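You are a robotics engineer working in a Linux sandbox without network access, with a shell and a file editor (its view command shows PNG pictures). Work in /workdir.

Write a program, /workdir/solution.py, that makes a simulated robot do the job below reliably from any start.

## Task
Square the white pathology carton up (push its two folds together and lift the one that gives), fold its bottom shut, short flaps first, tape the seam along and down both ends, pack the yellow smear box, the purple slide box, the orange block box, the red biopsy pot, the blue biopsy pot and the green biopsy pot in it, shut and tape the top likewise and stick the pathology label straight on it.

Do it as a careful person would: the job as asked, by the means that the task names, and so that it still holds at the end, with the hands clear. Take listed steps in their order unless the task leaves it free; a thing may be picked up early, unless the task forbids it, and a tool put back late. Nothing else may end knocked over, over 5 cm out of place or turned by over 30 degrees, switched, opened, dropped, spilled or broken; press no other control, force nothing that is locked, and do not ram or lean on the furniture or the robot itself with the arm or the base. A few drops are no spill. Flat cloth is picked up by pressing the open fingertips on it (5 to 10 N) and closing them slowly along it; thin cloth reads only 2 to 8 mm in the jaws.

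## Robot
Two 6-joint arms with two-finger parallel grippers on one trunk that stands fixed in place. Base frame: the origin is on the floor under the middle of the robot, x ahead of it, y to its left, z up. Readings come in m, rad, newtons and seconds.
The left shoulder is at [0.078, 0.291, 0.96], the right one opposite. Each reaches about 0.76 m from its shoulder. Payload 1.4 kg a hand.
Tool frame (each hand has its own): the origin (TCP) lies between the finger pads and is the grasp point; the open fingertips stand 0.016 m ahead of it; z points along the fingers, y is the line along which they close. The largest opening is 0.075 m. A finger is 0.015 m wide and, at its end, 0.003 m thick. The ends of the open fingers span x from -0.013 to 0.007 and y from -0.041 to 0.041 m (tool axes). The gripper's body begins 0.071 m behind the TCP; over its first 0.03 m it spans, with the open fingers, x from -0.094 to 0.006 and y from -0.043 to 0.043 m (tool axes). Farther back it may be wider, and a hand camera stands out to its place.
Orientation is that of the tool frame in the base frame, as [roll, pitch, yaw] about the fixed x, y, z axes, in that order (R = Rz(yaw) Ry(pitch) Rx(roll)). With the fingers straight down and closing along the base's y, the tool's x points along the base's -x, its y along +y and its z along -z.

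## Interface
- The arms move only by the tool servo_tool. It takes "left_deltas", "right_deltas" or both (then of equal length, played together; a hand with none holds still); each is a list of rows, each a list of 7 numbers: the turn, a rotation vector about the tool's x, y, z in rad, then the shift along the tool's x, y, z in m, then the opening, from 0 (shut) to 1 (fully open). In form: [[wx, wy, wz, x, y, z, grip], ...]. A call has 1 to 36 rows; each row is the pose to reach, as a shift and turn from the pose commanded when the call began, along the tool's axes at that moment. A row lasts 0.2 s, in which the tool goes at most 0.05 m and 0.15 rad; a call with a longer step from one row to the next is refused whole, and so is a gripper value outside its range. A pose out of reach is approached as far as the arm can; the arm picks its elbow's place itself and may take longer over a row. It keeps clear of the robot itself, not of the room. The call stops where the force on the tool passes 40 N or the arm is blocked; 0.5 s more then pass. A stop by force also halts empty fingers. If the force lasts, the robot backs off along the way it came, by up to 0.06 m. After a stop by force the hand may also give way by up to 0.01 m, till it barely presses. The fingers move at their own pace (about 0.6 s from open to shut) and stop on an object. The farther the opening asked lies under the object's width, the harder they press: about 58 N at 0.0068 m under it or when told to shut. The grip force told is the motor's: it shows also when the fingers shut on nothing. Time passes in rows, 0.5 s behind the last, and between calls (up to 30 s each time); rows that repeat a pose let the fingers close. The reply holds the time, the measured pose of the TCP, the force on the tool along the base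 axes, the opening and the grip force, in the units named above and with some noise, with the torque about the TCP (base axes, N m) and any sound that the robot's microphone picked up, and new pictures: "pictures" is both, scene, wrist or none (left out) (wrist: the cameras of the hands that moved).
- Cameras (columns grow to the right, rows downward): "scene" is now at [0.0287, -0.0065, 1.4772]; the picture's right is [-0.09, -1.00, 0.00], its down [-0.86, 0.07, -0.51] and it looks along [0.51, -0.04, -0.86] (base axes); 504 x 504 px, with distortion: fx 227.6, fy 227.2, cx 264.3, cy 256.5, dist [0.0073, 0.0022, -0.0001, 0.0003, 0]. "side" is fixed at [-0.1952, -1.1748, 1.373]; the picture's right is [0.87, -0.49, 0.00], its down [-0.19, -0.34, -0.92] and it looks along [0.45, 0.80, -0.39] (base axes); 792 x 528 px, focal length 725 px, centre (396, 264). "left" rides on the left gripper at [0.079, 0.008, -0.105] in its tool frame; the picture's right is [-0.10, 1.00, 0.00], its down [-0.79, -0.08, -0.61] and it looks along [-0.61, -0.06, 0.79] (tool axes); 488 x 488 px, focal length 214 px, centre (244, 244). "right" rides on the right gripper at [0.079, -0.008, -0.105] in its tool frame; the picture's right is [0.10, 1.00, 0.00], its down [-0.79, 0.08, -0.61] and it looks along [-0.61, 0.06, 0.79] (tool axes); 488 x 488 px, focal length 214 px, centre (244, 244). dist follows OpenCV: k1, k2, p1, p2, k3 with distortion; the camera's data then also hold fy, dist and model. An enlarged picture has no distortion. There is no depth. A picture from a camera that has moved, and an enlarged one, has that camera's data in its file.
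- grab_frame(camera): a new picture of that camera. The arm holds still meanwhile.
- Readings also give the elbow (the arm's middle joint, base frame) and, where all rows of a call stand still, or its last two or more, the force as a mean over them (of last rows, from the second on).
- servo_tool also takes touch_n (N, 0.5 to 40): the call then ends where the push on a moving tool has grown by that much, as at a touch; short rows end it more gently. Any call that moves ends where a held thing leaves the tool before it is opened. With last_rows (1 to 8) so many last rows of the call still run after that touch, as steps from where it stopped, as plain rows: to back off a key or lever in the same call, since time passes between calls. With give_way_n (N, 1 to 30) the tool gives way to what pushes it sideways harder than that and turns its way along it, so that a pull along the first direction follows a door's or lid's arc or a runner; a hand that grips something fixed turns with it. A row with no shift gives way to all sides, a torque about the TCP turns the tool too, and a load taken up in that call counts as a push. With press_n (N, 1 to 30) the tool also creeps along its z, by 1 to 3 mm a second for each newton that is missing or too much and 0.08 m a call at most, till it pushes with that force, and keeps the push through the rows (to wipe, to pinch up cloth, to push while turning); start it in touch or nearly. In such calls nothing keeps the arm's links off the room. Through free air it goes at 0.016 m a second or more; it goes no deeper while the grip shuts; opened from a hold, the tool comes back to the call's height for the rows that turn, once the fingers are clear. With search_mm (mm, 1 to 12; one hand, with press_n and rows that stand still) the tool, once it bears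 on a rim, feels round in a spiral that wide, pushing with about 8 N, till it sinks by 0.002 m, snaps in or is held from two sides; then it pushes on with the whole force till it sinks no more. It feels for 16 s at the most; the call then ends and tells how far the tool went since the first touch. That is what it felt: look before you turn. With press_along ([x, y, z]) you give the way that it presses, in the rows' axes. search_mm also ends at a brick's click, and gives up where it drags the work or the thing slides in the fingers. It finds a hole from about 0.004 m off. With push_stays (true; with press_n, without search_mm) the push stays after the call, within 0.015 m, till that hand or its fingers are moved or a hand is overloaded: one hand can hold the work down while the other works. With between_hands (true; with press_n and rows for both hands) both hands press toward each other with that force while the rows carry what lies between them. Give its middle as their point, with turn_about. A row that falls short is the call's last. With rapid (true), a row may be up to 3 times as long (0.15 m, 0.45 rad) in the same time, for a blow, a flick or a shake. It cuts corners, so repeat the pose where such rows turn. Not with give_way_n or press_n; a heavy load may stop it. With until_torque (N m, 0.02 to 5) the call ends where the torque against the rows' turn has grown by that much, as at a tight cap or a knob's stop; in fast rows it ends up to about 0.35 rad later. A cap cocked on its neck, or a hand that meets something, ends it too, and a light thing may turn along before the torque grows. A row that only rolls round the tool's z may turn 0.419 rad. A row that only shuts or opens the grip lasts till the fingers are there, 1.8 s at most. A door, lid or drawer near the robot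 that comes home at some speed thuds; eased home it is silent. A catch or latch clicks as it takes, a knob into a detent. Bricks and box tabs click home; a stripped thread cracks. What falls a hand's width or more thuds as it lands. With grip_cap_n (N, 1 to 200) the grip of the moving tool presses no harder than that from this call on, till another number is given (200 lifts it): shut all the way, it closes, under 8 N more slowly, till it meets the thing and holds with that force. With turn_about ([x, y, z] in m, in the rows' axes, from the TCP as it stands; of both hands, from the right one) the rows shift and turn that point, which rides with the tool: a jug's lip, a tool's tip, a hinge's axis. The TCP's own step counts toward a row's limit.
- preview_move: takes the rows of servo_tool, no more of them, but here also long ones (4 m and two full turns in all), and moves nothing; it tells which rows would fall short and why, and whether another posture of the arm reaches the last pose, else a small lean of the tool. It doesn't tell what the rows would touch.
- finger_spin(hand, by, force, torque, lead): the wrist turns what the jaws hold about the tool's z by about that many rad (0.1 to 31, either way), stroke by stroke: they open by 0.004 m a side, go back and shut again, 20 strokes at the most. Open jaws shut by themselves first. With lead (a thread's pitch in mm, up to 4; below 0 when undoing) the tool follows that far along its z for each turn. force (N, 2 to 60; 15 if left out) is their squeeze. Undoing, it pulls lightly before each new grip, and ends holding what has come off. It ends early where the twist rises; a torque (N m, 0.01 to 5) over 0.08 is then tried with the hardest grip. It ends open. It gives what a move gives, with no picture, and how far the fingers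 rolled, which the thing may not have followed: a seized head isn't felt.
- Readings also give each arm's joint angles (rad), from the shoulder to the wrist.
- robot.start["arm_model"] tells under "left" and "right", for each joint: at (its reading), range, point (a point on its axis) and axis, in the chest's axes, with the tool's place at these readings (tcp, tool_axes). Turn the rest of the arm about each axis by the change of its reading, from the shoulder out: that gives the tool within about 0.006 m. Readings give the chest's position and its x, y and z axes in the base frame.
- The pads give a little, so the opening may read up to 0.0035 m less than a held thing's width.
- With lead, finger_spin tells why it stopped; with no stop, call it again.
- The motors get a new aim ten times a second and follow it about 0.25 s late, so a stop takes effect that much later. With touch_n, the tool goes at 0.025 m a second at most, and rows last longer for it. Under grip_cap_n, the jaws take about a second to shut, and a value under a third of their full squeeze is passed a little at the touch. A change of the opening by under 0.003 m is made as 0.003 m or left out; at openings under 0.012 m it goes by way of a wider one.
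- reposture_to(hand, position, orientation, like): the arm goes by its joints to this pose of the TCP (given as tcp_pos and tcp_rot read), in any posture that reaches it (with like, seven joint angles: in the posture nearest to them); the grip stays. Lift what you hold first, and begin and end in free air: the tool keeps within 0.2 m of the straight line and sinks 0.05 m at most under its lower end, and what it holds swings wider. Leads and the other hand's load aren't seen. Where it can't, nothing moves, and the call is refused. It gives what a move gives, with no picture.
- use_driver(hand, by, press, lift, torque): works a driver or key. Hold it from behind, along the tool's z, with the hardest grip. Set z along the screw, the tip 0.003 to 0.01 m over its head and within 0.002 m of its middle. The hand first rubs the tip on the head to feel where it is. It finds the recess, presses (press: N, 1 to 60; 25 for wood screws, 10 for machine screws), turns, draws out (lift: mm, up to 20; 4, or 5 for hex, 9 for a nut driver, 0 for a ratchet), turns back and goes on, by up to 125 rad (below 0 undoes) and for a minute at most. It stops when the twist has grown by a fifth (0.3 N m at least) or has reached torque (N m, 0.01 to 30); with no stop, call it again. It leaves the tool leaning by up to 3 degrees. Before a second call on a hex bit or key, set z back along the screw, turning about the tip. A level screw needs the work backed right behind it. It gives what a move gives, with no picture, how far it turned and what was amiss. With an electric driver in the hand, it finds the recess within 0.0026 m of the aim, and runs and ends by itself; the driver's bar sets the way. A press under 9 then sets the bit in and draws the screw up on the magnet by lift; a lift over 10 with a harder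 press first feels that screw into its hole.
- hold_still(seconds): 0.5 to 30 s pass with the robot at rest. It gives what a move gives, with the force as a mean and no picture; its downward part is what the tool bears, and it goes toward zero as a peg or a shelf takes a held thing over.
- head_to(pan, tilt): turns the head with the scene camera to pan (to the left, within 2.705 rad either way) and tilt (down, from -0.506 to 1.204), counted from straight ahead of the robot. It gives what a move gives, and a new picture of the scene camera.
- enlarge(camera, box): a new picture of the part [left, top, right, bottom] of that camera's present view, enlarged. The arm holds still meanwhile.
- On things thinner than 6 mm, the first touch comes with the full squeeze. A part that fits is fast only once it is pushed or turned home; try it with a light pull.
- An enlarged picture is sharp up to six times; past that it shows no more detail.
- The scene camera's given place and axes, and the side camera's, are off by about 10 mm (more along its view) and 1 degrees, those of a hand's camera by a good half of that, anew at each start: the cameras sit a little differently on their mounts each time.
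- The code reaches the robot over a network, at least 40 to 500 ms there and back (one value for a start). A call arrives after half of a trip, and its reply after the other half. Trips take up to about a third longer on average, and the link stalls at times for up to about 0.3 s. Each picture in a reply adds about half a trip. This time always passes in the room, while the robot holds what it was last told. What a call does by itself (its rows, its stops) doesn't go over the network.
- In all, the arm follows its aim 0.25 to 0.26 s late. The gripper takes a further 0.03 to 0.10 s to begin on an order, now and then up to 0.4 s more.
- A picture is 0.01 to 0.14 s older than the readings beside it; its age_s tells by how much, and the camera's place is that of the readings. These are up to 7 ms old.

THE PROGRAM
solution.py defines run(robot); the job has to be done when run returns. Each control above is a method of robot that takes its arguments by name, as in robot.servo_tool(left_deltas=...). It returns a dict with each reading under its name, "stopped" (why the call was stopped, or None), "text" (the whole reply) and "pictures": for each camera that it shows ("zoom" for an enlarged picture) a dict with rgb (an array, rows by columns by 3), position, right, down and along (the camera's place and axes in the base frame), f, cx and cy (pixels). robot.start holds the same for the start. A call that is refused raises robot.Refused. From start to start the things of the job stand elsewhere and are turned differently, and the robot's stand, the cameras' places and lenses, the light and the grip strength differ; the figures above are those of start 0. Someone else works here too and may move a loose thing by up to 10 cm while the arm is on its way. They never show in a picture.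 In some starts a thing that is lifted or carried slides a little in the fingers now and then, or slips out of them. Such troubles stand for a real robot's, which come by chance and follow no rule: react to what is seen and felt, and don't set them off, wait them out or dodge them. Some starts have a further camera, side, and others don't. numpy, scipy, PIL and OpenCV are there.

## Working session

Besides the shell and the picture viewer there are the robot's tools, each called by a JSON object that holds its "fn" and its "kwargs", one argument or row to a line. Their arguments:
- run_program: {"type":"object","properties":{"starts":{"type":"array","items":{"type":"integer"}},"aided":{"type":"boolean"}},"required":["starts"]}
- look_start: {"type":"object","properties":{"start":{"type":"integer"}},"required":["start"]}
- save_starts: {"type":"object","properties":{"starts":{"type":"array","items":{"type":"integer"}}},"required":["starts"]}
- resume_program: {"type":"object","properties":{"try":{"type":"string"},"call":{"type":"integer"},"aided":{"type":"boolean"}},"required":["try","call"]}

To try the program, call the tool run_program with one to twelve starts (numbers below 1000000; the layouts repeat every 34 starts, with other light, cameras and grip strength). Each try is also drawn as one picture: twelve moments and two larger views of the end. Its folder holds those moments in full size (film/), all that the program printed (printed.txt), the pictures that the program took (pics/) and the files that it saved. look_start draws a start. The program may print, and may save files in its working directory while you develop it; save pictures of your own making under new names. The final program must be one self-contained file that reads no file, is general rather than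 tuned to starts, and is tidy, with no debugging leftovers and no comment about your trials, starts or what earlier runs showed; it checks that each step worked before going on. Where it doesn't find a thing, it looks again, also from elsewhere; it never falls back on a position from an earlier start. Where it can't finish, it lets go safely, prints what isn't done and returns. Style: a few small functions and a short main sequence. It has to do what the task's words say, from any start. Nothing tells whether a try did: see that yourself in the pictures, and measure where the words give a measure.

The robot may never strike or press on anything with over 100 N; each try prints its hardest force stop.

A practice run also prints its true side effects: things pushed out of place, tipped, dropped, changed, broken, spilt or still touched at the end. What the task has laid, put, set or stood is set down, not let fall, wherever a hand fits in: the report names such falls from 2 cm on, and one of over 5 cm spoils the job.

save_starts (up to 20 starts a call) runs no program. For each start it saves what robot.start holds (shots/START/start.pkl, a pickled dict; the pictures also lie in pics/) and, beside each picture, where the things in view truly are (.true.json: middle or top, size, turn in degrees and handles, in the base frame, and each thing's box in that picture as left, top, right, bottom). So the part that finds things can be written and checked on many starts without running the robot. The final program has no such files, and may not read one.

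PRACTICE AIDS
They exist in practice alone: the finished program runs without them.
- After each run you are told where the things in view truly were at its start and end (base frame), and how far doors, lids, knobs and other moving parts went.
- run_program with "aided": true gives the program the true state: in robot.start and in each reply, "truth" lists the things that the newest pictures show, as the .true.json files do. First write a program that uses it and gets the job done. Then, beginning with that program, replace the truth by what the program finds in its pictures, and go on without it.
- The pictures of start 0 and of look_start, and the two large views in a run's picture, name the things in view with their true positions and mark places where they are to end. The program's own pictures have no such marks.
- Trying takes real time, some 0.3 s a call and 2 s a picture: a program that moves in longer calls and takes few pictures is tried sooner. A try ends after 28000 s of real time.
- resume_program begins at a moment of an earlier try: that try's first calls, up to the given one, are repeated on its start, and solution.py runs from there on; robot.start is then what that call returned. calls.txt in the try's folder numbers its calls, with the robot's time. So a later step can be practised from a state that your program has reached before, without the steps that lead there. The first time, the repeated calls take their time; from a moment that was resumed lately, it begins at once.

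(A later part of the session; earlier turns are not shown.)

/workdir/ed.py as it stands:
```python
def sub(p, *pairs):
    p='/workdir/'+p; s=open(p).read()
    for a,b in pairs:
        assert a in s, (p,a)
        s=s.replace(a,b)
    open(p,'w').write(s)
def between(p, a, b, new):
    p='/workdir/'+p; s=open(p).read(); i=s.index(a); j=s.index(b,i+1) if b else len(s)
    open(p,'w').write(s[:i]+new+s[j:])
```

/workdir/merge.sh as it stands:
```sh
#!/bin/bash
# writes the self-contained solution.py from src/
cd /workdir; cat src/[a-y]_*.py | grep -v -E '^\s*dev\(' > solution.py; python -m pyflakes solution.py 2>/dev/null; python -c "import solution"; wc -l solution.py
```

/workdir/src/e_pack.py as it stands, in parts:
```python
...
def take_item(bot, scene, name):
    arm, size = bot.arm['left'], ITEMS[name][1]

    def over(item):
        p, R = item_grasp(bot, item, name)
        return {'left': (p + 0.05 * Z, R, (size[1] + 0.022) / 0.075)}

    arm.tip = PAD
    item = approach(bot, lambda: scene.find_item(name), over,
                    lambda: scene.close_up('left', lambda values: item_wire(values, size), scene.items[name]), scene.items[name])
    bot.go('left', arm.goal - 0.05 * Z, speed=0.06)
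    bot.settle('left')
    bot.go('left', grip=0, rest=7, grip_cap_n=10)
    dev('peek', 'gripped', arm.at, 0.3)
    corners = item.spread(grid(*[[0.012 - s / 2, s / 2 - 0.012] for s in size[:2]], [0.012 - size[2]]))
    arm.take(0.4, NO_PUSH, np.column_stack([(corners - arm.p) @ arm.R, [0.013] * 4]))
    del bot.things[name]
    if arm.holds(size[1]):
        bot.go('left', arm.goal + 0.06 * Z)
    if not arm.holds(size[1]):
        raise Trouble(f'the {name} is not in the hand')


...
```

```bash
cd /workdir; for s in 0 2 12 19 26 28; do echo "#### $s"; grep -E "tape \[|inside|white|pathology label|steep|cut|rolled" runs/109_start$s/log.txt | cut -c1-260; done
```

```text
#### 0
[1 1 -4]rip[-2 9 -5]rip[-3 4 -4]rip[1 6 -3]rip[-1 0 -3]rip[-3 -3 -2]rip   steep 58
   NOTE 447 tape ['the left forearm leant on something, up to 10 N']
   NOTE 448 tape ['the left forearm leant on something, up to 11 N']
[1 2 1][-10 -3 -5][-13 -18 -12]rip[-3 -20 -18][-2 -20 -8][3 -19 4][5 -19 8]   68 rolled  bbf=90 bw=91 fbf=90 lbf=90 lw=89 rbf=90 [0.49, -0.057, 0.866] -30.0 90 l[5 8 -4] r[3 4 8]
   69 cut 48  bbf=90 bw=91 fbf=90 lbf=90 lw=89 rbf=90 [0.49, -0.057, 0.866] -30.0 90 l[5 8 -4] r[4 6 8]
   70 cut 40 snap bbf=90 bw=91 fbf=90 lbf=90 lw=89 rbf=90 [0.49, -0.057, 0.866] -30.0 90 l[5 8 -4] r[4 5 9]
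   76 tape [0.94 0.86]
   94 low l[-2 2 -1]   96 inside 98   yellow[39 5 12]t0
   101 low l[4 -2 0]   103 inside 48   yellow[39 5 11]t0 purple[-31 -4 14]t3
   108 low l[-1 3 0]   110 inside 88   yellow[36 6 12]t0 purple[-32 -5 14]t3 orange[28 -65 18]t0
   115 low l[3 1 1]   117 inside 73   yellow[36 6 12]t0 purple[-32 -4 14]t3 orange[28 -65 18]t0 red[-35 -65 22]t0
   130 low l[3 5 2]   132 inside 76   yellow[-41 -3 11]t0 purple[28 6 14]t3 orange[-31 67 17]t0 red[32 68 21]t0 blue[27 -58 21]t0
   137 low l[2 4 0]   139 inside 62   yellow[-41 -3 11]t0 purple[28 6 14]t3 orange[-31 67 17]t0 red[32 68 21]t0 blue[27 -58 21]t0 green[-35 -64 21]t0
[-1 2 3]rip[-3 6 2]rip[-3 3 2]rip[-2 7 1]rip[-3 2 -1]rip[-1 0 -2]rip   steep 58
[2 2 4][-12 1 -8][-8 -3 -7]rip[1 -4 -1][2 -3 0]rip[0 -3 -4]snap[1 -2 1]   178 rolled  bbf=90 btf=90 bw=91 ftf=90 rtf=90 rw=89 [0.456, -0.064, 0.792] 139.0 90 l[0 1 -2] r[1 1 1]
   179 cut 48  bbf=90 btf=90 bw=91 ftf=90 rtf=90 rw=89 [0.456, -0.064, 0.792] 139.0 90 l[-1 1 -2] r[2 3 4]
   180 cut 40 snap bbf=90 btf=90 bw=91 ftf=90 rtf=90 rw=89 [0.456, -0.064, 0.792] 139.0 90 l[-1 1 -2] r[3 4 5]
   183 tape [0.94 0.86]
   [0.002 0.001 0.005] [-0.039 -0.01   0.001] {'name': 'pathology label', 'centre': [0.455, 0.009, 0.916], 'size': [0.076, 0.114, 0.0], 'yaw': 19.0, 'tilt': 56, 'foot_top_z': [0.87, 0.962]}
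   {'name': 'pathology label', 'centre': [0.474, -0.003, 0.845], 'size': [0.076, 0.114, 0.0], 'yaw': 9.0, 'tilt': 0, 'foot_top_z': [0.845, 0.845]}
#### 2
[0 -2 0]rip[-3 6 0]rip[-2 4 -1]rip[-3 7 -2]rip[-2 2 -3]rip[-2 -1 -4]rip   steep 58
   NOTE 535 tape ['the left forearm leant on something, up to 10 N']
[-1 2 -2][-8 -2 -4][-5 -8 -7]rip[3 -7 -1][6 -7 6][3 -7 2]rip[1 -7 0]   84 rolled  bbf=90 bw=90 fbf=90 lbf=90 lw=90 rbf=90 [0.461, -0.088, 0.866] -38.0 90 l[-4 4 -3] r[1 1 0]
   85 cut 48  bbf=90 bw=90 fbf=90 lbf=90 lw=90 rbf=90 [0.461, -0.088, 0.866] -38.0 90 l[-4 4 -3] r[1 2 2]
   86 cut 40 snap bbf=90 bw=90 fbf=90 lbf=90 lw=90 rbf=90 [0.461, -0.088, 0.866] -38.0 90 l[-4 4 -3] r[1 3 4]
   89 tape [0.94 0.86]
   104 low l[-1 -3 1]   106 inside 91   yellow[33 -5 10]t3
   111 low l[5 -4 0]   113 inside 71   yellow[33 -6 10]t3 purple[-33 -7 14]t3
   118 low l[1 -3 4]   120 inside 90   yellow[33 -4 10]t3 purple[-32 -5 14]t3 orange[30 -75 17]t0
   128 low l[5 2 2]   130 inside 62   yellow[33 -4 10]t3 purple[-32 -6 14]t3 orange[30 -76 18]t0 red[-32 -72 22]t0
   143 low l[1 -1 2]   145 inside 76   yellow[-36 4 10]t3 purple[30 4 14]t3 orange[-32 75 18]t0 red[30 71 22]t0 blue[31 -64 22]t0
   150 low l[4 0 4]   152 inside 65   yellow[-35 4 10]t3 purple[30 4 14]t3 orange[-32 76 18]t0 red[30 72 22]t0 blue[31 -64 22]t0 green[-33 -68 22]t0
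[-1 4 1]rip[-4 6 0]rip[-2 4 0]rip[-2 8 -1]rip[-5 3 -2]rip[-2 -3 -3]rip   steep 58
[-1 1 1][-5 0 1][-4 -3 -2]rip[1 -3 -2][0 -3 -4]rip[0 -2 1][-2 -2 -3]snap   187 rolled snap, rip btf=90 bw=90 ftf=90 rbf=90 rtf=90 rw=90 [0.454, -0.078, 0.792] 140.0 90 l[-4 3 -3] r[-1 -1 -3]
   188 cut 48 rip btf=90 bw=90 ftf=90 rbf=90 rtf=90 rw=90 [0.454, -0.078, 0.792] 140.0 90 l[-4 3 -3] r[4 4 4]
   189 cut 40 snap btf=90 bw=90 ftf=90 rbf=90 rtf=90 rw=90 [0.454, -0.078, 0.792] 140.0 90 l[-4 3 -3] r[4 6 6]
   192 tape [0.94 0.86]
   [-0.003  0.003  0.002] [-0.038 -0.01  -0.004] {'name': 'pathology label', 'centre': [0.453, 0.008, 0.914], 'size': [0.076, 0.114, 0.0], 'yaw': 19.0, 'tilt': 56, 'foot_top_z': [0.868, 0.96]}
   {'name': 'pathology label', 'centre': [0.48, 0.008, 0.846], 'size': [0.076, 0.114, 0.0], 'yaw': 11.0, 'tilt': 0, 'foot_top_z': [0.845, 0.847]}
#### 12
[-2 4 0]rip[-2 7 0]rip[-2 2 -1]rip[-2 7 -2]rip[-3 2 -4]rip[-1 -3 -6]   steep 58
   NOTE 452 tape ['the left forearm leant on something, up to 10 N']
   NOTE 453 tape ['the left forearm leant on something, up to 9 N']
[0 0 2][-5 1 0][-8 -7 -11]rip[0 -8 -6]rip[1 -7 3][3 -7 0][2 -6 2]   71 rolled  bbf=90 bw=91 fbf=90 lbf=90 lw=89 rbf=90 [0.461, -0.083, 0.866] -39.0 90 l[1 5 -3] r[2 2 2]
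   72 cut 48  bbf=90 bw=91 fbf=90 lbf=90 lw=89 rbf=90 [0.461, -0.083, 0.866] -39.0 90 l[1 5 -3] r[2 3 2]
   73 cut 40 snap bbf=90 bw=91 fbf=90 lbf=90 lw=89 rbf=90 [0.461, -0.083, 0.866] -39.0 90 l[1 5 -3] r[1 3 3]
   76 tape [0.94 0.86]
   91 low l[0 0 0]   93 inside 110   yellow[38 -1 12]t0
   98 low l[2 0 -1]   100 inside 66   yellow[39 -1 12]t0 purple[-30 -4 16]t0
   105 low l[4 -1 5]   107 inside 81   yellow[35 1 11]t0 purple[-33 -1 15]t0 orange[31 -73 17]t0
   112 low l[-1 0 0]   114 inside 56   yellow[34 1 11]t0 purple[-34 -2 15]t0 orange[32 -73 17]t0 red[-33 -72 21]t0
   127 low l[2 2 1]   129 inside 76   yellow[-38 -1 12]t0 purple[31 1 16]t0 orange[-34 74 18]t0 red[32 71 22]t0 blue[31 -62 22]t0
   134 low l[3 3 0]   136 inside 65   yellow[-38 -1 12]t0 purple[31 1 16]t0 orange[-34 73 18]t0 red[31 70 22]t0 blue[31 -61 22]t0 green[-33 -66 22]t0
[1 1 1]rip[-4 8 0]rip[-2 2 -1]rip[0 6 -2]rip[-2 2 -4]rip[-1 -2 -5]rip   steep 58
[1 2 -1][-7 -1 -3][-8 -5 -9]rip[1 -4 -4][2 -4 -3]rip[0 -4 0][2 -3 2]snap   169 rolled snap, rip btf=90 bw=91 ftf=90 rbf=90 rtf=90 rw=89 [0.45, -0.089, 0.792] 140.0 90 l[-1 3 -1] r[1 1 2]
   170 cut 48  btf=90 bw=91 ftf=90 rbf=90 rtf=90 rw=89 [0.45, -0.089, 0.792] 140.0 90 l[-2 3 -1] r[2 4 4]
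   171 cut 40 snap btf=90 bw=91 ftf=90 rbf=90 rtf=90 rw=89 [0.45, -0.089, 0.792] 140.0 90 l[-2 3 -1] r[3 5 5]
   174 tape [0.94 0.86]
   [0.    0.    0.004] [-0.049 -0.005  0.01 ] {'name': 'pathology label', 'centre': [0.454, 0.009, 0.915], 'size': [0.076, 0.114, 0.0], 'yaw': 20.0, 'tilt': 56, 'foot_top_z': [0.869, 0.961]}
   {'name': 'pathology label', 'centre': [0.471, 0.006, 0.846], 'size': [0.076, 0.114, 0.0], 'yaw': 11.0, 'tilt': 0, 'foot_top_z': [0.845, 0.847]}
#### 19
[-4 1 0]rip[-7 0 -1]rip[-7 -1 -1]rip[-11 3 -3]rip[-8 -4 -4][-7 -5 -5]rip   steep 58
[-3 3 -1][-10 0 0][-9 -7 -3]rip[4 -7 -2][7 -7 0]rip[5 -7 3][3 -6 3]   79 rolled  bbf=90 bw=92 fbf=90 lbf=90 lw=88 rbf=90 [0.433, -0.08, 0.866] -36.0 90 l[-2 1 -2] r[2 3 3]
   80 cut 48  bbf=90 bw=92 fbf=90 lbf=90 lw=88 rbf=90 [0.433, -0.08, 0.866] -36.0 90 l[-2 1 -2] r[0 0 3]
   81 cut 40 snap bbf=90 bw=92 fbf=90 lbf=90 lw=88 rbf=90 [0.433, -0.08, 0.866] -36.0 90 l[-2 1 -2] r[1 2 6]
   84 tape [0.94 0.86]
   99 low l[11 -7 12]   101 inside 100   yellow[35 -3 10]t3
   106 low l[5 0 3]   108 inside 67   yellow[36 -3 10]t3 purple[-32 -2 15]t0
   113 low l[3 -2 0]   115 inside 80   yellow[33 -2 10]t3 purple[-33 0 16]t0 orange[25 -74 18]t0
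   120 low l[26 -13 31]   122 inside 45   yellow[36 -3 10]t3 purple[-32 -5 15]t0 orange[24 -77 17]t0 red[-23 -83 21]t0
   135 low l[0 2 -1]   137 inside 73   yellow[-37 -1 10]t3 purple[32 -1 15]t0 orange[-25 72 17]t0 red[27 75 21]t0 blue[24 -66 21]t0
   142 low l[2 6 -4]   144 inside 69   yellow[-37 0 10]t3 purple[32 -1 15]t0 orange[-24 72 17]t0 red[28 75 21]t0 blue[33 -72 20]t86 green[-32 -60 21]t0
[-3 0 3]rip[-3 -1 2]rip[-4 -5 1][-7 -1 0]rip[-7 -4 -3][-3 -7 -5]rip   steep 58
[-3 -1 -1][-6 0 0][-6 -4 -4]rip[3 -3 -4]rip[3 -2 -3][2 -2 1]snap[1 -2 2]   177 rolled  btf=90 bw=91 ftf=90 rbf=90 rtf=90 rw=89 [0.448, -0.07, 0.792] 145.0 90 l[-4 0 -2] r[1 1 2]
   178 cut 48 rip btf=90 bw=91 ftf=90 rbf=90 rtf=90 rw=89 [0.448, -0.07, 0.792] 145.0 90 l[-4 0 -2] r[2 2 4]
   179 cut 40 snap btf=90 bw=91 ftf=90 rbf=90 rtf=90 rw=89 [0.448, -0.07, 0.792] 145.0 90 l[-4 0 -2] r[3 4 7]
   182 tape [0.94 0.86]
   [0.002 0.004 0.   ] [-0.036 -0.013 -0.015] {'name': 'pathology label', 'centre': [0.461, 0.025, 0.913], 'size': [0.076, 0.114, 0.0], 'yaw': 21.0, 'tilt': 56, 'foot_top_z': [0.867, 0.959]}
   {'name': 'pathology label', 'centre': [0.474, 0.031, 0.845], 'size': [0.076, 0.114, 0.0], 'yaw': 10.0, 'tilt': 0, 'foot_top_z': [0.845, 0.845]}
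#### 26
[0 2 2]rip[-3 7 1]rip[-2 2 -1]rip[-1 7 -3]rip[-1 0 -5]rip[-3 -1 -8]rip   steep 58
[1 2 -2][-8 0 -4][-5 -4 -4]rip[0 -4 -3][1 -3 -4]rip[0 -3 0][1 -3 1]   73 rolled  bbf=90 bw=90 fbf=90 lbf=90 lw=90 rbf=90 [0.457, -0.102, 0.866] -36.0 90 l[-2 1 -2] r[0 1 1]
   74 cut 48  bbf=90 bw=90 fbf=90 lbf=90 lw=90 rbf=90 [0.457, -0.102, 0.866] -36.0 90 l[-2 1 -2] r[1 3 3]
   75 cut 40 snap bbf=90 bw=90 fbf=90 lbf=90 lw=90 rbf=90 [0.457, -0.102, 0.866] -36.0 90 l[-2 1 -2] r[2 4 6]
   78 tape [0.94 0.86]
   94 low l[-1 3 -2]   96 inside 109   yellow[38 2 10]t3
   101 low l[6 -1 0]   103 inside 68   yellow[35 6 10]t3 purple[-34 -3 14]t3
   108 low l[2 -2 4]   110 inside 96   yellow[35 6 10]t3 purple[-34 -4 14]t3 orange[31 -72 17]t0
   115 low l[2 2 1]   117 inside 68   yellow[35 6 10]t3 purple[-34 -4 14]t3 orange[31 -72 17]t0 red[-33 -67 21]t0
   130 low l[3 2 0]   132 inside 72   yellow[-35 -3 10]t3 purple[34 4 14]t3 orange[-30 75 17]t0 red[35 68 21]t0 blue[34 -64 21]t0
   137 low l[3 1 1]   139 inside 58   yellow[-35 -3 10]t3 purple[34 4 14]t3 orange[-30 74 18]t0 red[35 68 22]t0 blue[34 -64 22]t0 green[-32 -69 22]t0
[-1 2 2]rip[-2 7 1]rip[-1 2 -1]rip[-3 6 -2]rip[-2 1 -5]rip[-4 -1 -6]rip   steep 58
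[1 0 -2][-4 0 -2]rip[-4 -4 -4][0 -4 -2][1 -3 -4]rip[0 -3 1][-1 -3 -2]snap   172 rolled snap, rip btf=90 bw=91 ftf=90 rbf=90 rtf=90 rw=89 [0.453, -0.094, 0.792] 142.0 90 l[-2 2 -1] r[0 -1 -2]
   173 cut 48 rip btf=90 bw=91 ftf=90 rbf=90 rtf=90 rw=89 [0.453, -0.094, 0.792] 142.0 90 l[-2 2 -1] r[2 4 4]
   174 cut 40  btf=90 bw=91 ftf=90 rbf=90 rtf=90 rw=89 [0.453, -0.094, 0.792] 142.0 90 l[-2 2 -1] r[3 5 5]
   175 cut 32 snap btf=90 bw=91 ftf=90 rbf=90 rtf=90 rw=89 [0.453, -0.094, 0.792] 142.0 90 l[-2 2 -2] r[2 9 9]
   179 tape [0.94 0.86]
   [-0.    -0.001  0.001] [-0.023 -0.003  0.016] {'name': 'pathology label', 'centre': [0.449, 0.03, 0.918], 'size': [0.076, 0.114, 0.0], 'yaw': 20.0, 'tilt': 56, 'foot_top_z': [0.872, 0.963]}
   {'name': 'pathology label', 'centre': [0.471, 0.028, 0.845], 'size': [0.076, 0.114, 0.0], 'yaw': 8.0, 'tilt': 0, 'foot_top_z': [0.845, 0.845]}
#### 28
[-1 4 0]rip[-1 3 -1]rip[-2 3 -2]rip[-3 6 -3]rip[-1 0 -4]rip[-4 0 -6]rip   steep 58
   NOTE 644 tape ['the left forearm leant on something, up to 8 N']
   NOTE 645 tape ['the left forearm leant on something, up to 13 N']
[3 5 -3][-10 -2 -6][-6 -7 -5]rip[1 -7 -4]rip[2 -7 -2][2 -7 -1][2 -6 1]   92 rolled  bbf=90 bw=89 fbf=90 lbf=90 lw=91 rbf=90 [0.479, -0.067, 0.866] -36.0 90 l[2 7 -3] r[1 1 1]
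   93 cut 48  bbf=90 bw=89 fbf=90 lbf=90 lw=91 rbf=90 [0.479, -0.067, 0.866] -36.0 90 l[2 7 -3] r[2 2 5]
   94 cut 40 snap bbf=90 bw=89 fbf=90 lbf=90 lw=91 rbf=90 [0.479, -0.067, 0.866] -36.0 90 l[2 7 -3] r[3 3 5]
   97 tape [0.94 0.86]
   111 inside 0   yellow[263 327 8]t0
   117 inside 0  
   123 inside 0   yellow[287 229 13]t12
   135 low l[-1 0 1]   137 inside 98   yellow[31 -1 12]t0
   142 low l[4 -1 1]   144 inside 47   yellow[35 -2 12]t0 purple[-29 -6 14]t3
   150 low l[4 -5 11]   152 inside 82   yellow[35 -1 11]t0 purple[-29 -6 14]t3 orange[33 -72 17]t0
   157 low l[-2 2 1]   159 inside 55   yellow[35 -1 11]t0 purple[-29 -6 14]t3 orange[34 -72 17]t0 red[-32 -71 21]t0
   172 low l[0 3 0]   174 inside 72   yellow[-28 0 11]t0 purple[35 5 14]t3 orange[-28 71 17]t0 red[39 70 21]t0 blue[33 -63 21]t0
   179 low l[0 4 -2]   181 inside 64   yellow[-28 -1 11]t0 purple[35 5 14]t3 orange[-28 71 17]t0 red[39 70 21]t0 blue[32 -63 21]t0 green[-30 -66 21]t0
[0 3 0]rip[-2 8 -1]rip[-2 2 -2]rip[0 6 -2]rip[-3 0 -5]rip[-2 -1 -7]rip   steep 58
[-2 1 -2][-9 0 -3][-12 -6 -10]rip[0 -5 -7]rip[1 -5 -5][-1 -5 -2]snap[0 -5 1]   227 rolled  bbf=90 btf=90 bw=91 ftf=90 rtf=90 rw=89 [0.47, -0.073, 0.792] 142.0 90 l[0 3 -3] r[0 0 1]
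   228 cut 48 rip bbf=90 btf=90 bw=91 ftf=90 rtf=90 rw=89 [0.47, -0.073, 0.792] 142.0 90 l[0 3 -3] r[3 4 3]
   229 cut 40 rip, snap bbf=90 btf=90 bw=91 ftf=90 rtf=90 rw=89 [0.47, -0.073, 0.792] 142.0 90 l[0 3 -3] r[3 5 5]
   232 tape [0.94 0.86]
   [ 0.003 -0.003  0.002] [-0.027  0.004  0.006] {'name': 'pathology label', 'centre': [0.458, 0.004, 0.916], 'size': [0.076, 0.114, 0.0], 'yaw': 20.0, 'tilt': 56, 'foot_top_z': [0.87, 0.961]}
   {'name': 'pathology label', 'centre': [0.477, 0.007, 0.845], 'size': [0.076, 0.114, 0.0], 'yaw': 10.0, 'tilt': 0, 'foot_top_z': [0.845, 0.845]}
```

View /workdir/runs/109_start0/film.png

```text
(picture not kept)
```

```bash
cd /workdir && python - <<'EOF'
from ed import *
sub('src/e_pack.py', ("    del bot.things[name]\n", "    bot.things.pop(name, None)\n"))
EOF
./merge.sh; for s in 5 9 33 28; do echo "#### $s"; grep -n -E "gripped|RETRY|fit .* (purple|yellow|close)|inside" runs/109_start$s/log.txt | tail -14 | cut -c1-220; done; grep -E "purple" runs/109_start5/trace.txt | cut -c1-200; grep -E "purple" runs/109_start9/trace.txt | cut -c1-200;  grep -E "purple" runs/109_start33/trace.txt | cut -c1-200
```

```text
1981 solution.py
#### 5
4:   fit 3 yellow s 0.98/106 [521 557 -31] 
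5:   fit 4 purple s 1.00/108 [429 415 -30] 
54:   fit 55 close 0.96/118 [407 -213 8 -4] 
64:   fit 73 close 0.95/140 [333 -303 -103 -3] 
94:   fit 93 close 1.00/104 [513 561 -31 -1] 
95:   94 gripped l[-4 -3 2]   fit 96 close 0.92/456 [424 -9 18 2] 
96:   97 low l[2 -1 1]   99 inside 95   yellow[34 1 11]t0
99:   fit 100 close 0.61/82 [448 432 -30 -2] 
100:   fit 101 purple s 0.95/74 [440 443 -30] 
101:   fit 102 close 1.00/97 [429 444 -30 -3] 
102:   103 gripped l[18 24 20]   RETRY 631 purple pack:1892 take_ite:1851 the purple slide box is not in the hand
103:   105 inside 0   yellow[34 1 12]t0 purple[151 420 12]t0
104:   fit 106 close 1.00/97 [432 442 -30 -3] 
105:   107 gripped l[6 2 -3]
#### 9
5:   fit 4 purple s 0.96/103 [460 251 -21] 
29:   RETRY 185 square square_u:1291 lift_fol:1275 <genexpr:1275 gives:1270 stopped in row 3 (left hand): the force on the tool passed i
38:   a6 F8 slip3 z14   a8 F12 slip2 z19   a11 F15 slip2 z25   a11 F19 slip1 z25   a11 F22 slip1 z26   a11 F26 slip1 z26   a16 F20 slip-3 z40   a22 F15 slip-6 z51   a29 F12 slip-9 z65   a37 F9 slip-16 z81   a46 F8 slip-2
62:   fit 58 close 0.97/117 [384 -371 -1 -5] 
72:   fit 76 close 0.98/163 [370 -405 58 -4] 
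98:   fit 96 close 1.00/115 [524 423 -20 -3] 
99:   97 gripped r[2 2 -5]   fit 99 close 0.91/382 [431 -5 19 1] 
100:   100 low l[-1 1 -1]   102 inside 90   yellow[38 7 10]t3
103:   fit 103 close 1.00/105 [458 262 -19 -3] 
104:   104 gripped l[-6 2 -3]   NOTE 703 purple ['stopped in row 3 (left hand): the held thing left the tool; the commanded pose is now the measured one']
105:   RETRY 703 purple pack:1892 take_ite:1849 stopped in row 3 (left hand): the held thing left the tool; 
106:   106 inside 0   yellow[38 6 10]t3 purple[121 237 12]t0
107:   fit 107 close 0.98/103 [459 264 -22 -3] 
108:   108 gripped l[-2 1 0]
#### 33
4:   fit 3 yellow s 0.94/108 [453 490 -91] 
5:   fit 4 purple s 0.98/109 [623 482 90] 
41:   fit 42 close 0.97/123 [418 -276 -3 -5] 
43:   RETRY 317 gunturn turn_gun:1686 take_gun:1651 stopped in row 4 (right hand): the held thing left the tool;
45:   fit 44 close 0.97/117 [425 -270 -6 -5] 
55:   fit 62 close 0.95/146 [283 -135 -52 -4] 
88:   fit 88 close 1.00/96 [443 493 -91 -3] 
89:   89 gripped r[-5 3 2]   fit 91 close 0.94/472 [438 15 5 -2] 
90:   92 low l[0 -1 0]   94 inside 90   yellow[35 -2 10]t3
93:   fit 95 close 0.97/105 [618 485 91 -3] 
94:   96 gripped r[-6 4 2]   RETRY 614 purple pack:1892 take_ite:1851 the purple slide box is not in the hand
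96:   98 inside 0   yellow[35 -2 10]t3 purple[226 444 12]t0
97:   fit 99 close 0.98/84 [624 485 92 -4] 
98:   100 gripped l[2 -2 5]
#### 28
139:   150 low l[4 -5 11]   152 inside 82   yellow[35 -1 11]t0 purple[-29 -6 14]t3 orange[33 -72 17]t0
142:   fit 153 close 0.91/56 [384 360 -3 -6] 
143:   154 gripped l[-5 -1 -4]   fit 156 close 0.92/451 [424 -6 25 2] 
144:   157 low l[-2 2 1]   159 inside 55   yellow[35 -1 11]t0 purple[-29 -6 14]t3 orange[34 -72 17]t0 red[-32 -71 21]t0
153:   fit 168 close 0.87/54 [445 419 -3 -5] 
154:   169 gripped l[-3 1 -2]   fit 171 close 0.91/461 [425 -1 13 -1] 
155:   172 low l[0 3 0]   174 inside 72   yellow[-28 0 11]t0 purple[35 5 14]t3 orange[-28 71 17]t0 red[39 70 21]t0 blue[33 -63 21]t0
158:   fit 175 close 0.91/53 [506 479 -3 -3] 
159:   176 gripped r[-1 -1 5]   fit 178 close 0.89/443 [428 -1 14 2] 
160:   179 low l[0 4 -2]   181 inside 64   yellow[-28 -1 11]t0 purple[35 5 14]t3 orange[-28 71 17]t0 red[39 70 21]t0 blue[32 -63 21]t0 green[-30 -66 21]t0
173:   RETRY 1183 longs2 fold_lon:1513 the long flaps do not stay down
181:   fit 223 close 0.97/147 [292 -158 -69 -3] 
195:   fit 234 close 0.94/107 [294 -150 -70 -1] 
210:   fit 242 close 0.90/110 [467 -451 -16 3] 
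617 purple take_ite:1839 l[451 404 816]e[-3 3 -4]F[0 0 0]w56 q[-26 65 160 76 142 -77][-1 1 0 1 0 0] 
621 purple take_ite:1839 l[465 430 821]e[0 1 1]F[0 0 0]w56 q[-31 70 148 81 140 -83][-1 0 0 0 -1 -1] 
623 purple take_ite:1839 l[455 427 815]e[1 -3 -1]F[0 0 0]w56 q[-31 68 155 77 140 -84][0 0 0 0 -1 0] 
624 purple take_ite:1839 l[453 430 814]e[-1 1 -2]F[0 0 0]w56 q[-31 67 156 76 142 -85][0 0 1 -1 1 -1] 
625 purple take_ite:1839 l[452 429 817]e[-2 -1 0]F[0 0 0]w56 q[-31 67 155 78 141 -83][0 0 0 1 0 1] 
626 purple take_ite:1839 l[456 430 818]e[2 1 1]F[0 0 0]w56 q[-32 67 155 77 141 -84][0 0 0 -1 0 0] 
627 purple take_ite:1841 l[455 430 790]e[1 1 23]F[0 0 0]w56 q[-32 72 159 69 141 -85][0 -4 -3 7 0 -1] 
628 purple take_ite:1842 l[456 430 788]e[2 1 21]F[0 0 0]w55 q[-32 72 160 66 141 -81][0 -5 -1 4 0 2] 
629 purple take_ite:1842 l[456 431 784]e[2 1 17]F[0 0 0]w55 q[-32 73 160 65 141 -81][0 -4 -1 4 0 2] 
630 purple take_ite:1843 l[472 453 786]e[18 24 20]F[0 0 0]w0 q[-32 72 161 56 148 -85][-1 -4 -1 -6 7 -1] 
632 purple withdraw:1193 l[473 455 822]e[1 2 0]F[0 0 0]w0 q[-32 66 157 65 149 -85][0 0 1 -2 0 0] 
633 purple withdraw:1193 l[473 455 857]e[1 2 1]F[0 0 0]w0 q[-32 61 149 78 149 -85][0 0 0 -1 0 0] 
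634 purple withdraw:1193 l[473 455 893]e[1 1 1]F[0 0 0]w0 q[-32 58 140 90 149 -85][0 0 0 -1 0 0] 
635 purple withdraw:1193 l[473 454 927]e[1 1 0]F[0 0 0]w0 q[-32 56 129 103 149 -85][0 0 0 -1 0 0] 
636 purple withdraw:1190 r[250 -568 998]e[0 0 0]F[0 0 0]w45 q[-99 10 162 110 156 6][0 0 0 0 0 0] 
637 purple withdraw:1193 r[248 -566 1022]e[1 -2 0]F[0 0 0]w45 q[-99 8 155 117 156 6][0 -1 1 -1 0 0] 
638 purple withdraw:1193 r[245 -561 1046]e[1 -2 1]F[0 0 0]w45 q[-99 8 145 127 156 6][0 0 0 -1 0 0] 
639 purple withdraw:1193 r[241 -556 1069]e[0 0 0]F[0 0 0]w45 q[-99 8 136 136 156 5][0 -1 1 -2 0 -1] 
640 purple withdraw:1194 r[249 -570 999]e[-1 0 -1]F[0 0 0]w45 q[-99 11 161 111 157 4][0 0 1 0 0 -1] 
641 purple put_down:1176 l[448 433 805]e[-1 1 1]F[0 0 0]w0 q[-32 69 158 72 141 -83][0 0 1 0 0 1] 
642 purple put_down:1177 l[449 432 805]e[0 0 0]F[0 0 0]w0 q[-32 69 158 72 140 -84][0 -1 1 -1 -1 0] 
643 purple put_down:1178 l[449 433 789]e[0 0 16]F[0 0 0]w0 q[-32 73 159 69 141 -85][0 -3 -3 6 -1 -1] 
644 purple put_down:1180 l[455 428 832]e[6 -4 2]F[0 0 0]w25 q[-31 66 152 81 139 -85][1 0 -2 1 -2 -1] 
645 purple withdraw:1198 l[250 574 1004]e[0 4 4]F[0 0 0]w25 q[-96 20 148 116 155 -1][0 1 -2 1 0 -1] 
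648 purple lies_ins:1882 l[443 156 966]e[37 101 8]F[0 0 0]w75 q[37 55 115 129 148 -51][-27 -8 9 -4 0 11] 
649 purple lies_ins:1882 l[406 53 959]e[0 -2 1]F[0 0 0]w75 q[64 63 104 134 146 -63][0 1 -2 1 -1 0] 
651 purple take_ite:1839 l[462 429 816]e[-3 1 -4]F[0 0 0]w56 q[-31 71 149 81 141 -82][0 1 0 0 0 1] 
653 purple take_ite:1839 l[457 429 815]e[0 1 -2]F[0 0 0]w56 q[-31 68 154 77 140 -84][-1 0 0 -1 -1 -1] 
654 purple take_ite:1839 l[455 428 817]e[-1 1 0]F[0 0 0]w56 q[-31 68 154 78 142 -83][0 0 1 0 1 1] 
655 purple take_ite:1839 l[456 427 817]e[-1 -1 0]F[0 0 0]w56 q[-31 68 154 78 141 -83][0 0 0 0 0 0] 
656 purple take_ite:1841 l[455 426 770]e[-2 -2 3]F[0 0 0]w56 q[-31 76 160 64 140 -84][0 -1 0 2 -1 -1] 
657 purple take_ite:1842 l[455 427 769]e[-2 -1 2]F[0 0 0]w56 q[-31 76 161 63 141 -83][0 -1 0 1 0 0] 
658 purple take_ite:1842 l[457 427 767]e[1 -1 0]F[0 0 0]w56 q[-31 77 160 63 141 -83][0 0 0 0 0 0] 
659 purple take_ite:1843 l[463 430 764]e[6 2 -3]F[0 0 0]w34 q[-30 78 159 60 142 -84][0 1 -1 -2 1 -1] 
692 purple take_ite:1839 l[487 235 821]e[0 -5 1]F[0 0 0]w56 q[18 65 156 66 156 -30][1 0 0 -1 -1 -1] 
694 purple take_ite:1839 l[488 246 819]e[3 -6 2]F[0 0 0]w56 q[24 62 164 57 177 -25][1 -1 0 -1 -2 0] 
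695 purple take_ite:1839 l[485 251 817]e[0 -1 0]F[0 0 0]w56 q[24 62 164 58 179 -24][1 0 0 -1 1 0] 
696 purple take_ite:1839 l[484 250 817]e[-2 -2 0]F[0 0 0]w56 q[23 62 164 58 178 -24][0 0 0 0 -1 0] 
697 purple take_ite:1839 l[486 252 818]e[0 0 1]F[0 0 0]w56 q[23 62 163 59 179 -24][0 0 0 0 0 0] 
698 purple take_ite:1841 l[488 251 768]e[3 -1 1]F[0 0 0]w56 q[23 73 169 42 179 -24][0 0 -1 0 1 0] 
699 purple take_ite:1842 l[488 249 767]e[3 -3 0]F[0 0 0]w56 q[23 73 169 42 178 -24][0 0 0 -1 -1 0] 
700 purple take_ite:1842 l[480 254 764]e[-5 1 -3]F[0 0 0]w56 q[23 73 170 43 179 -24][0 0 1 1 0 0] 
701 purple take_ite:1843 l[480 254 764]e[-6 2 -3]F[0 0 0]w37 q[23 73 170 44 179 -25][0 0 1 1 1 0] 
703 purple take_ite:1849 l[487 253 836]e[2 1 9]F[0 0 0]w17 q[23 58 163 62 180 -25][0 -2 0 0 1 -1] 
704 purple withdraw:1190 l[487 254 836]e[0 0 0]F[0 0 0]w22 q[23 58 163 62 180 -25][0 0 0 0 0 0] 
705 purple withdraw:1193 l[484 252 862]e[2 2 3]F[0 0 0]w22 q[24 53 160 69 180 -24][0 0 -1 0 0 0] 
706 purple withdraw:1193 l[479 251 884]e[2 3 2]F[0 0 0]w22 q[25 49 158 76 181 -23][0 0 0 0 1 0] 
707 purple withdraw:1193 l[473 249 908]e[2 4 2]F[0 0 0]w22 q[25 44 155 83 181 -22][-1 -1 0 -1 1 0] 
708 purple withdraw:1190 r[250 -566 995]e[0 0 0]F[0 0 0]w45 q[-93 18 156 121 154 2][0 0 0 0 0 0] 
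709 purple withdraw:1193 r[249 -565 1021]e[2 -2 2]F[0 0 0]w45 q[-93 17 147 129 154 2][0 -1 0 -1 0 0] 
710 purple withdraw:1193 r[246 -561 1045]e[2 -2 2]F[0 0 0]w45 q[-93 17 138 139 154 2][0 -1 0 -1 0 0] 
711 purple withdraw:1193 r[244 -557 1067]e[2 -1 2]F[0 0 0]w45 q[-93 18 127 148 154 2][0 -1 1 -2 0 0] 
712 purple withdraw:1194 l[253 575 996]e[-1 1 -1]F[0 0 0]w22 q[-97 10 162 108 159 -11][0 0 0 0 -1 0] 
713 purple withdraw:1194 r[249 -568 1000]e[-1 2 0]F[0 0 0]w45 q[-93 16 156 120 155 2][0 0 0 1 0 0] 
716 purple lies_ins:1882 l[445 155 968]e[39 100 10]F[0 0 0]w75 q[41 50 119 122 153 -55][-27 -9 10 -4 0 10] 
717 purple lies_ins:1882 l[403 52 957]e[-3 -2 0]F[0 0 0]w75 q[69 59 110 126 152 -65][1 0 0 0 -1 0] 
719 purple take_ite:1839 l[487 243 818]e[0 3 -2]F[0 0 0]w56 q[17 66 156 67 158 -29][0 1 0 0 1 0] 
721 purple take_ite:1839 l[487 255 817]e[2 2 0]F[0 0 0]w56 q[23 61 166 56 177 -30][-1 0 0 -1 0 0] 
722 purple take_ite:1839 l[484 253 817]e[-1 1 0]F[0 0 0]w56 q[23 61 166 57 179 -30][0 0 0 0 1 0] 
723 purple take_ite:1839 l[484 251 817]e[-2 -1 0]F[0 0 0]w56 q[23 61 166 57 177 -29][0 0 0 0 -1 0] 
724 purple take_ite:1839 l[488 252 819]e[2 0 2]F[0 0 0]w56 q[23 61 165 56 178 -29][0 0 0 -1 0 0] 
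725 purple take_ite:1841 l[488 252 768]e[2 -1 1]F[0 0 0]w56 q[23 72 170 41 178 -29][0 0 0 0 0 0] 
726 purple take_ite:1842 l[485 250 766]e[-1 -2 -1]F[0 0 0]w56 q[23 72 171 41 177 -30][0 0 0 0 -1 0] 
727 purple take_ite:1842 l[484 253 767]e[-1 0 0]F[0 0 0]w56 q[23 72 171 42 178 -30][0 0 0 1 0 0] 
728 purple take_ite:1843 l[484 254 767]e[-2 1 0]F[0 0 0]w37 q[23 72 171 42 179 -30][0 0 0 1 1 0] 
604 purple take_ite:1839 l[622 457 815]e[-1 4 -5]F[0 0 0]w56 q[-29 110 86 88 126 -180][0 2 -1 0 1 1] 
606 purple take_ite:1839 l[620 457 816]e[1 1 0]F[0 0 0]w56 q[-24 102 102 73 144 -174][0 1 -1 0 0 1] 
607 purple take_ite:1839 l[618 458 815]e[-1 2 -2]F[0 0 0]w56 q[-24 101 104 72 145 -175][0 0 1 -1 1 0] 
608 purple take_ite:1839 l[618 456 819]e[-1 0 2]F[0 0 0]w56 q[-24 101 103 74 144 -175][0 -1 0 1 0 -1] 
609 purple take_ite:1839 l[620 456 817]e[1 0 0]F[0 0 0]w56 q[-24 102 103 73 144 -174][0 0 -1 0 -1 0] 
610 purple take_ite:1841 l[617 456 766]e[-1 -1 0]F[0 0 0]w56 q[-24 109 109 60 144 -174][0 0 0 1 -1 1] 
611 purple take_ite:1842 l[619 459 766]e[1 2 0]F[0 0 0]w56 q[-24 109 109 59 145 -175][0 0 0 -1 1 0] 
612 purple take_ite:1842 l[619 457 766]e[1 1 0]F[0 0 0]w56 q[-24 109 109 59 144 -174][0 0 0 -1 0 0] 
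613 purple take_ite:1843 l[617 455 766]e[-1 -2 -1]F[0 0 0]w40 q[-24 109 108 61 144 -174][0 0 -1 1 -1 1] 
615 purple withdraw:1193 l[619 457 806]e[2 3 5]F[0 0 0]w24 q[-24 103 104 70 144 -174][0 0 -1 0 0 0] 
618 purple lies_ins:1882 l[432 80 955]e[0 -1 -2]F[0 0 0]w75 q[55 70 94 145 145 -94][0 -1 2 -1 0 -2] 
620 purple take_ite:1839 l[623 457 816]e[0 3 -4]F[0 0 0]w57 q[-29 109 87 87 125 -181][-1 1 0 -1 -1 -1] 
622 purple take_ite:1839 l[627 462 818]e[2 5 1]F[0 0 0]w57 q[-29 109 86 85 127 -178][-1 0 0 -2 1 0] 
623 purple take_ite:1839 l[627 458 820]e[2 1 3]F[0 0 0]w57 q[-29 109 85 87 126 -179][0 0 -1 0 0 -1] 
624 purple take_ite:1839 l[623 456 816]e[-2 0 -1]F[0 0 0]w57 q[-29 109 86 88 127 -178][0 0 0 1 0 0] 
625 purple take_ite:1839 l[627 456 817]e[2 -1 1]F[0 0 0]w57 q[-29 110 85 87 126 -178][0 0 -1 0 0 0] 
626 purple take_ite:1841 l[626 455 768]e[1 -1 2]F[0 0 0]w57 q[-29 117 91 74 126 -177][0 0 -1 1 -1 1] 
627 purple take_ite:1842 l[627 457 769]e[2 1 3]F[0 0 0]w57 q[-28 116 92 73 127 -178][0 0 -1 0 0 0] 
628 purple take_ite:1842 l[627 456 769]e[2 0 3]F[0 0 0]w57 q[-29 115 94 72 126 -178][0 -1 1 -2 0 0] 
629 purple take_ite:1843 l[627 454 772]e[2 -2 5]F[0 0 0]w39 q[-28 115 95 71 125 -177][0 -2 2 -2 -1 1] 
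```

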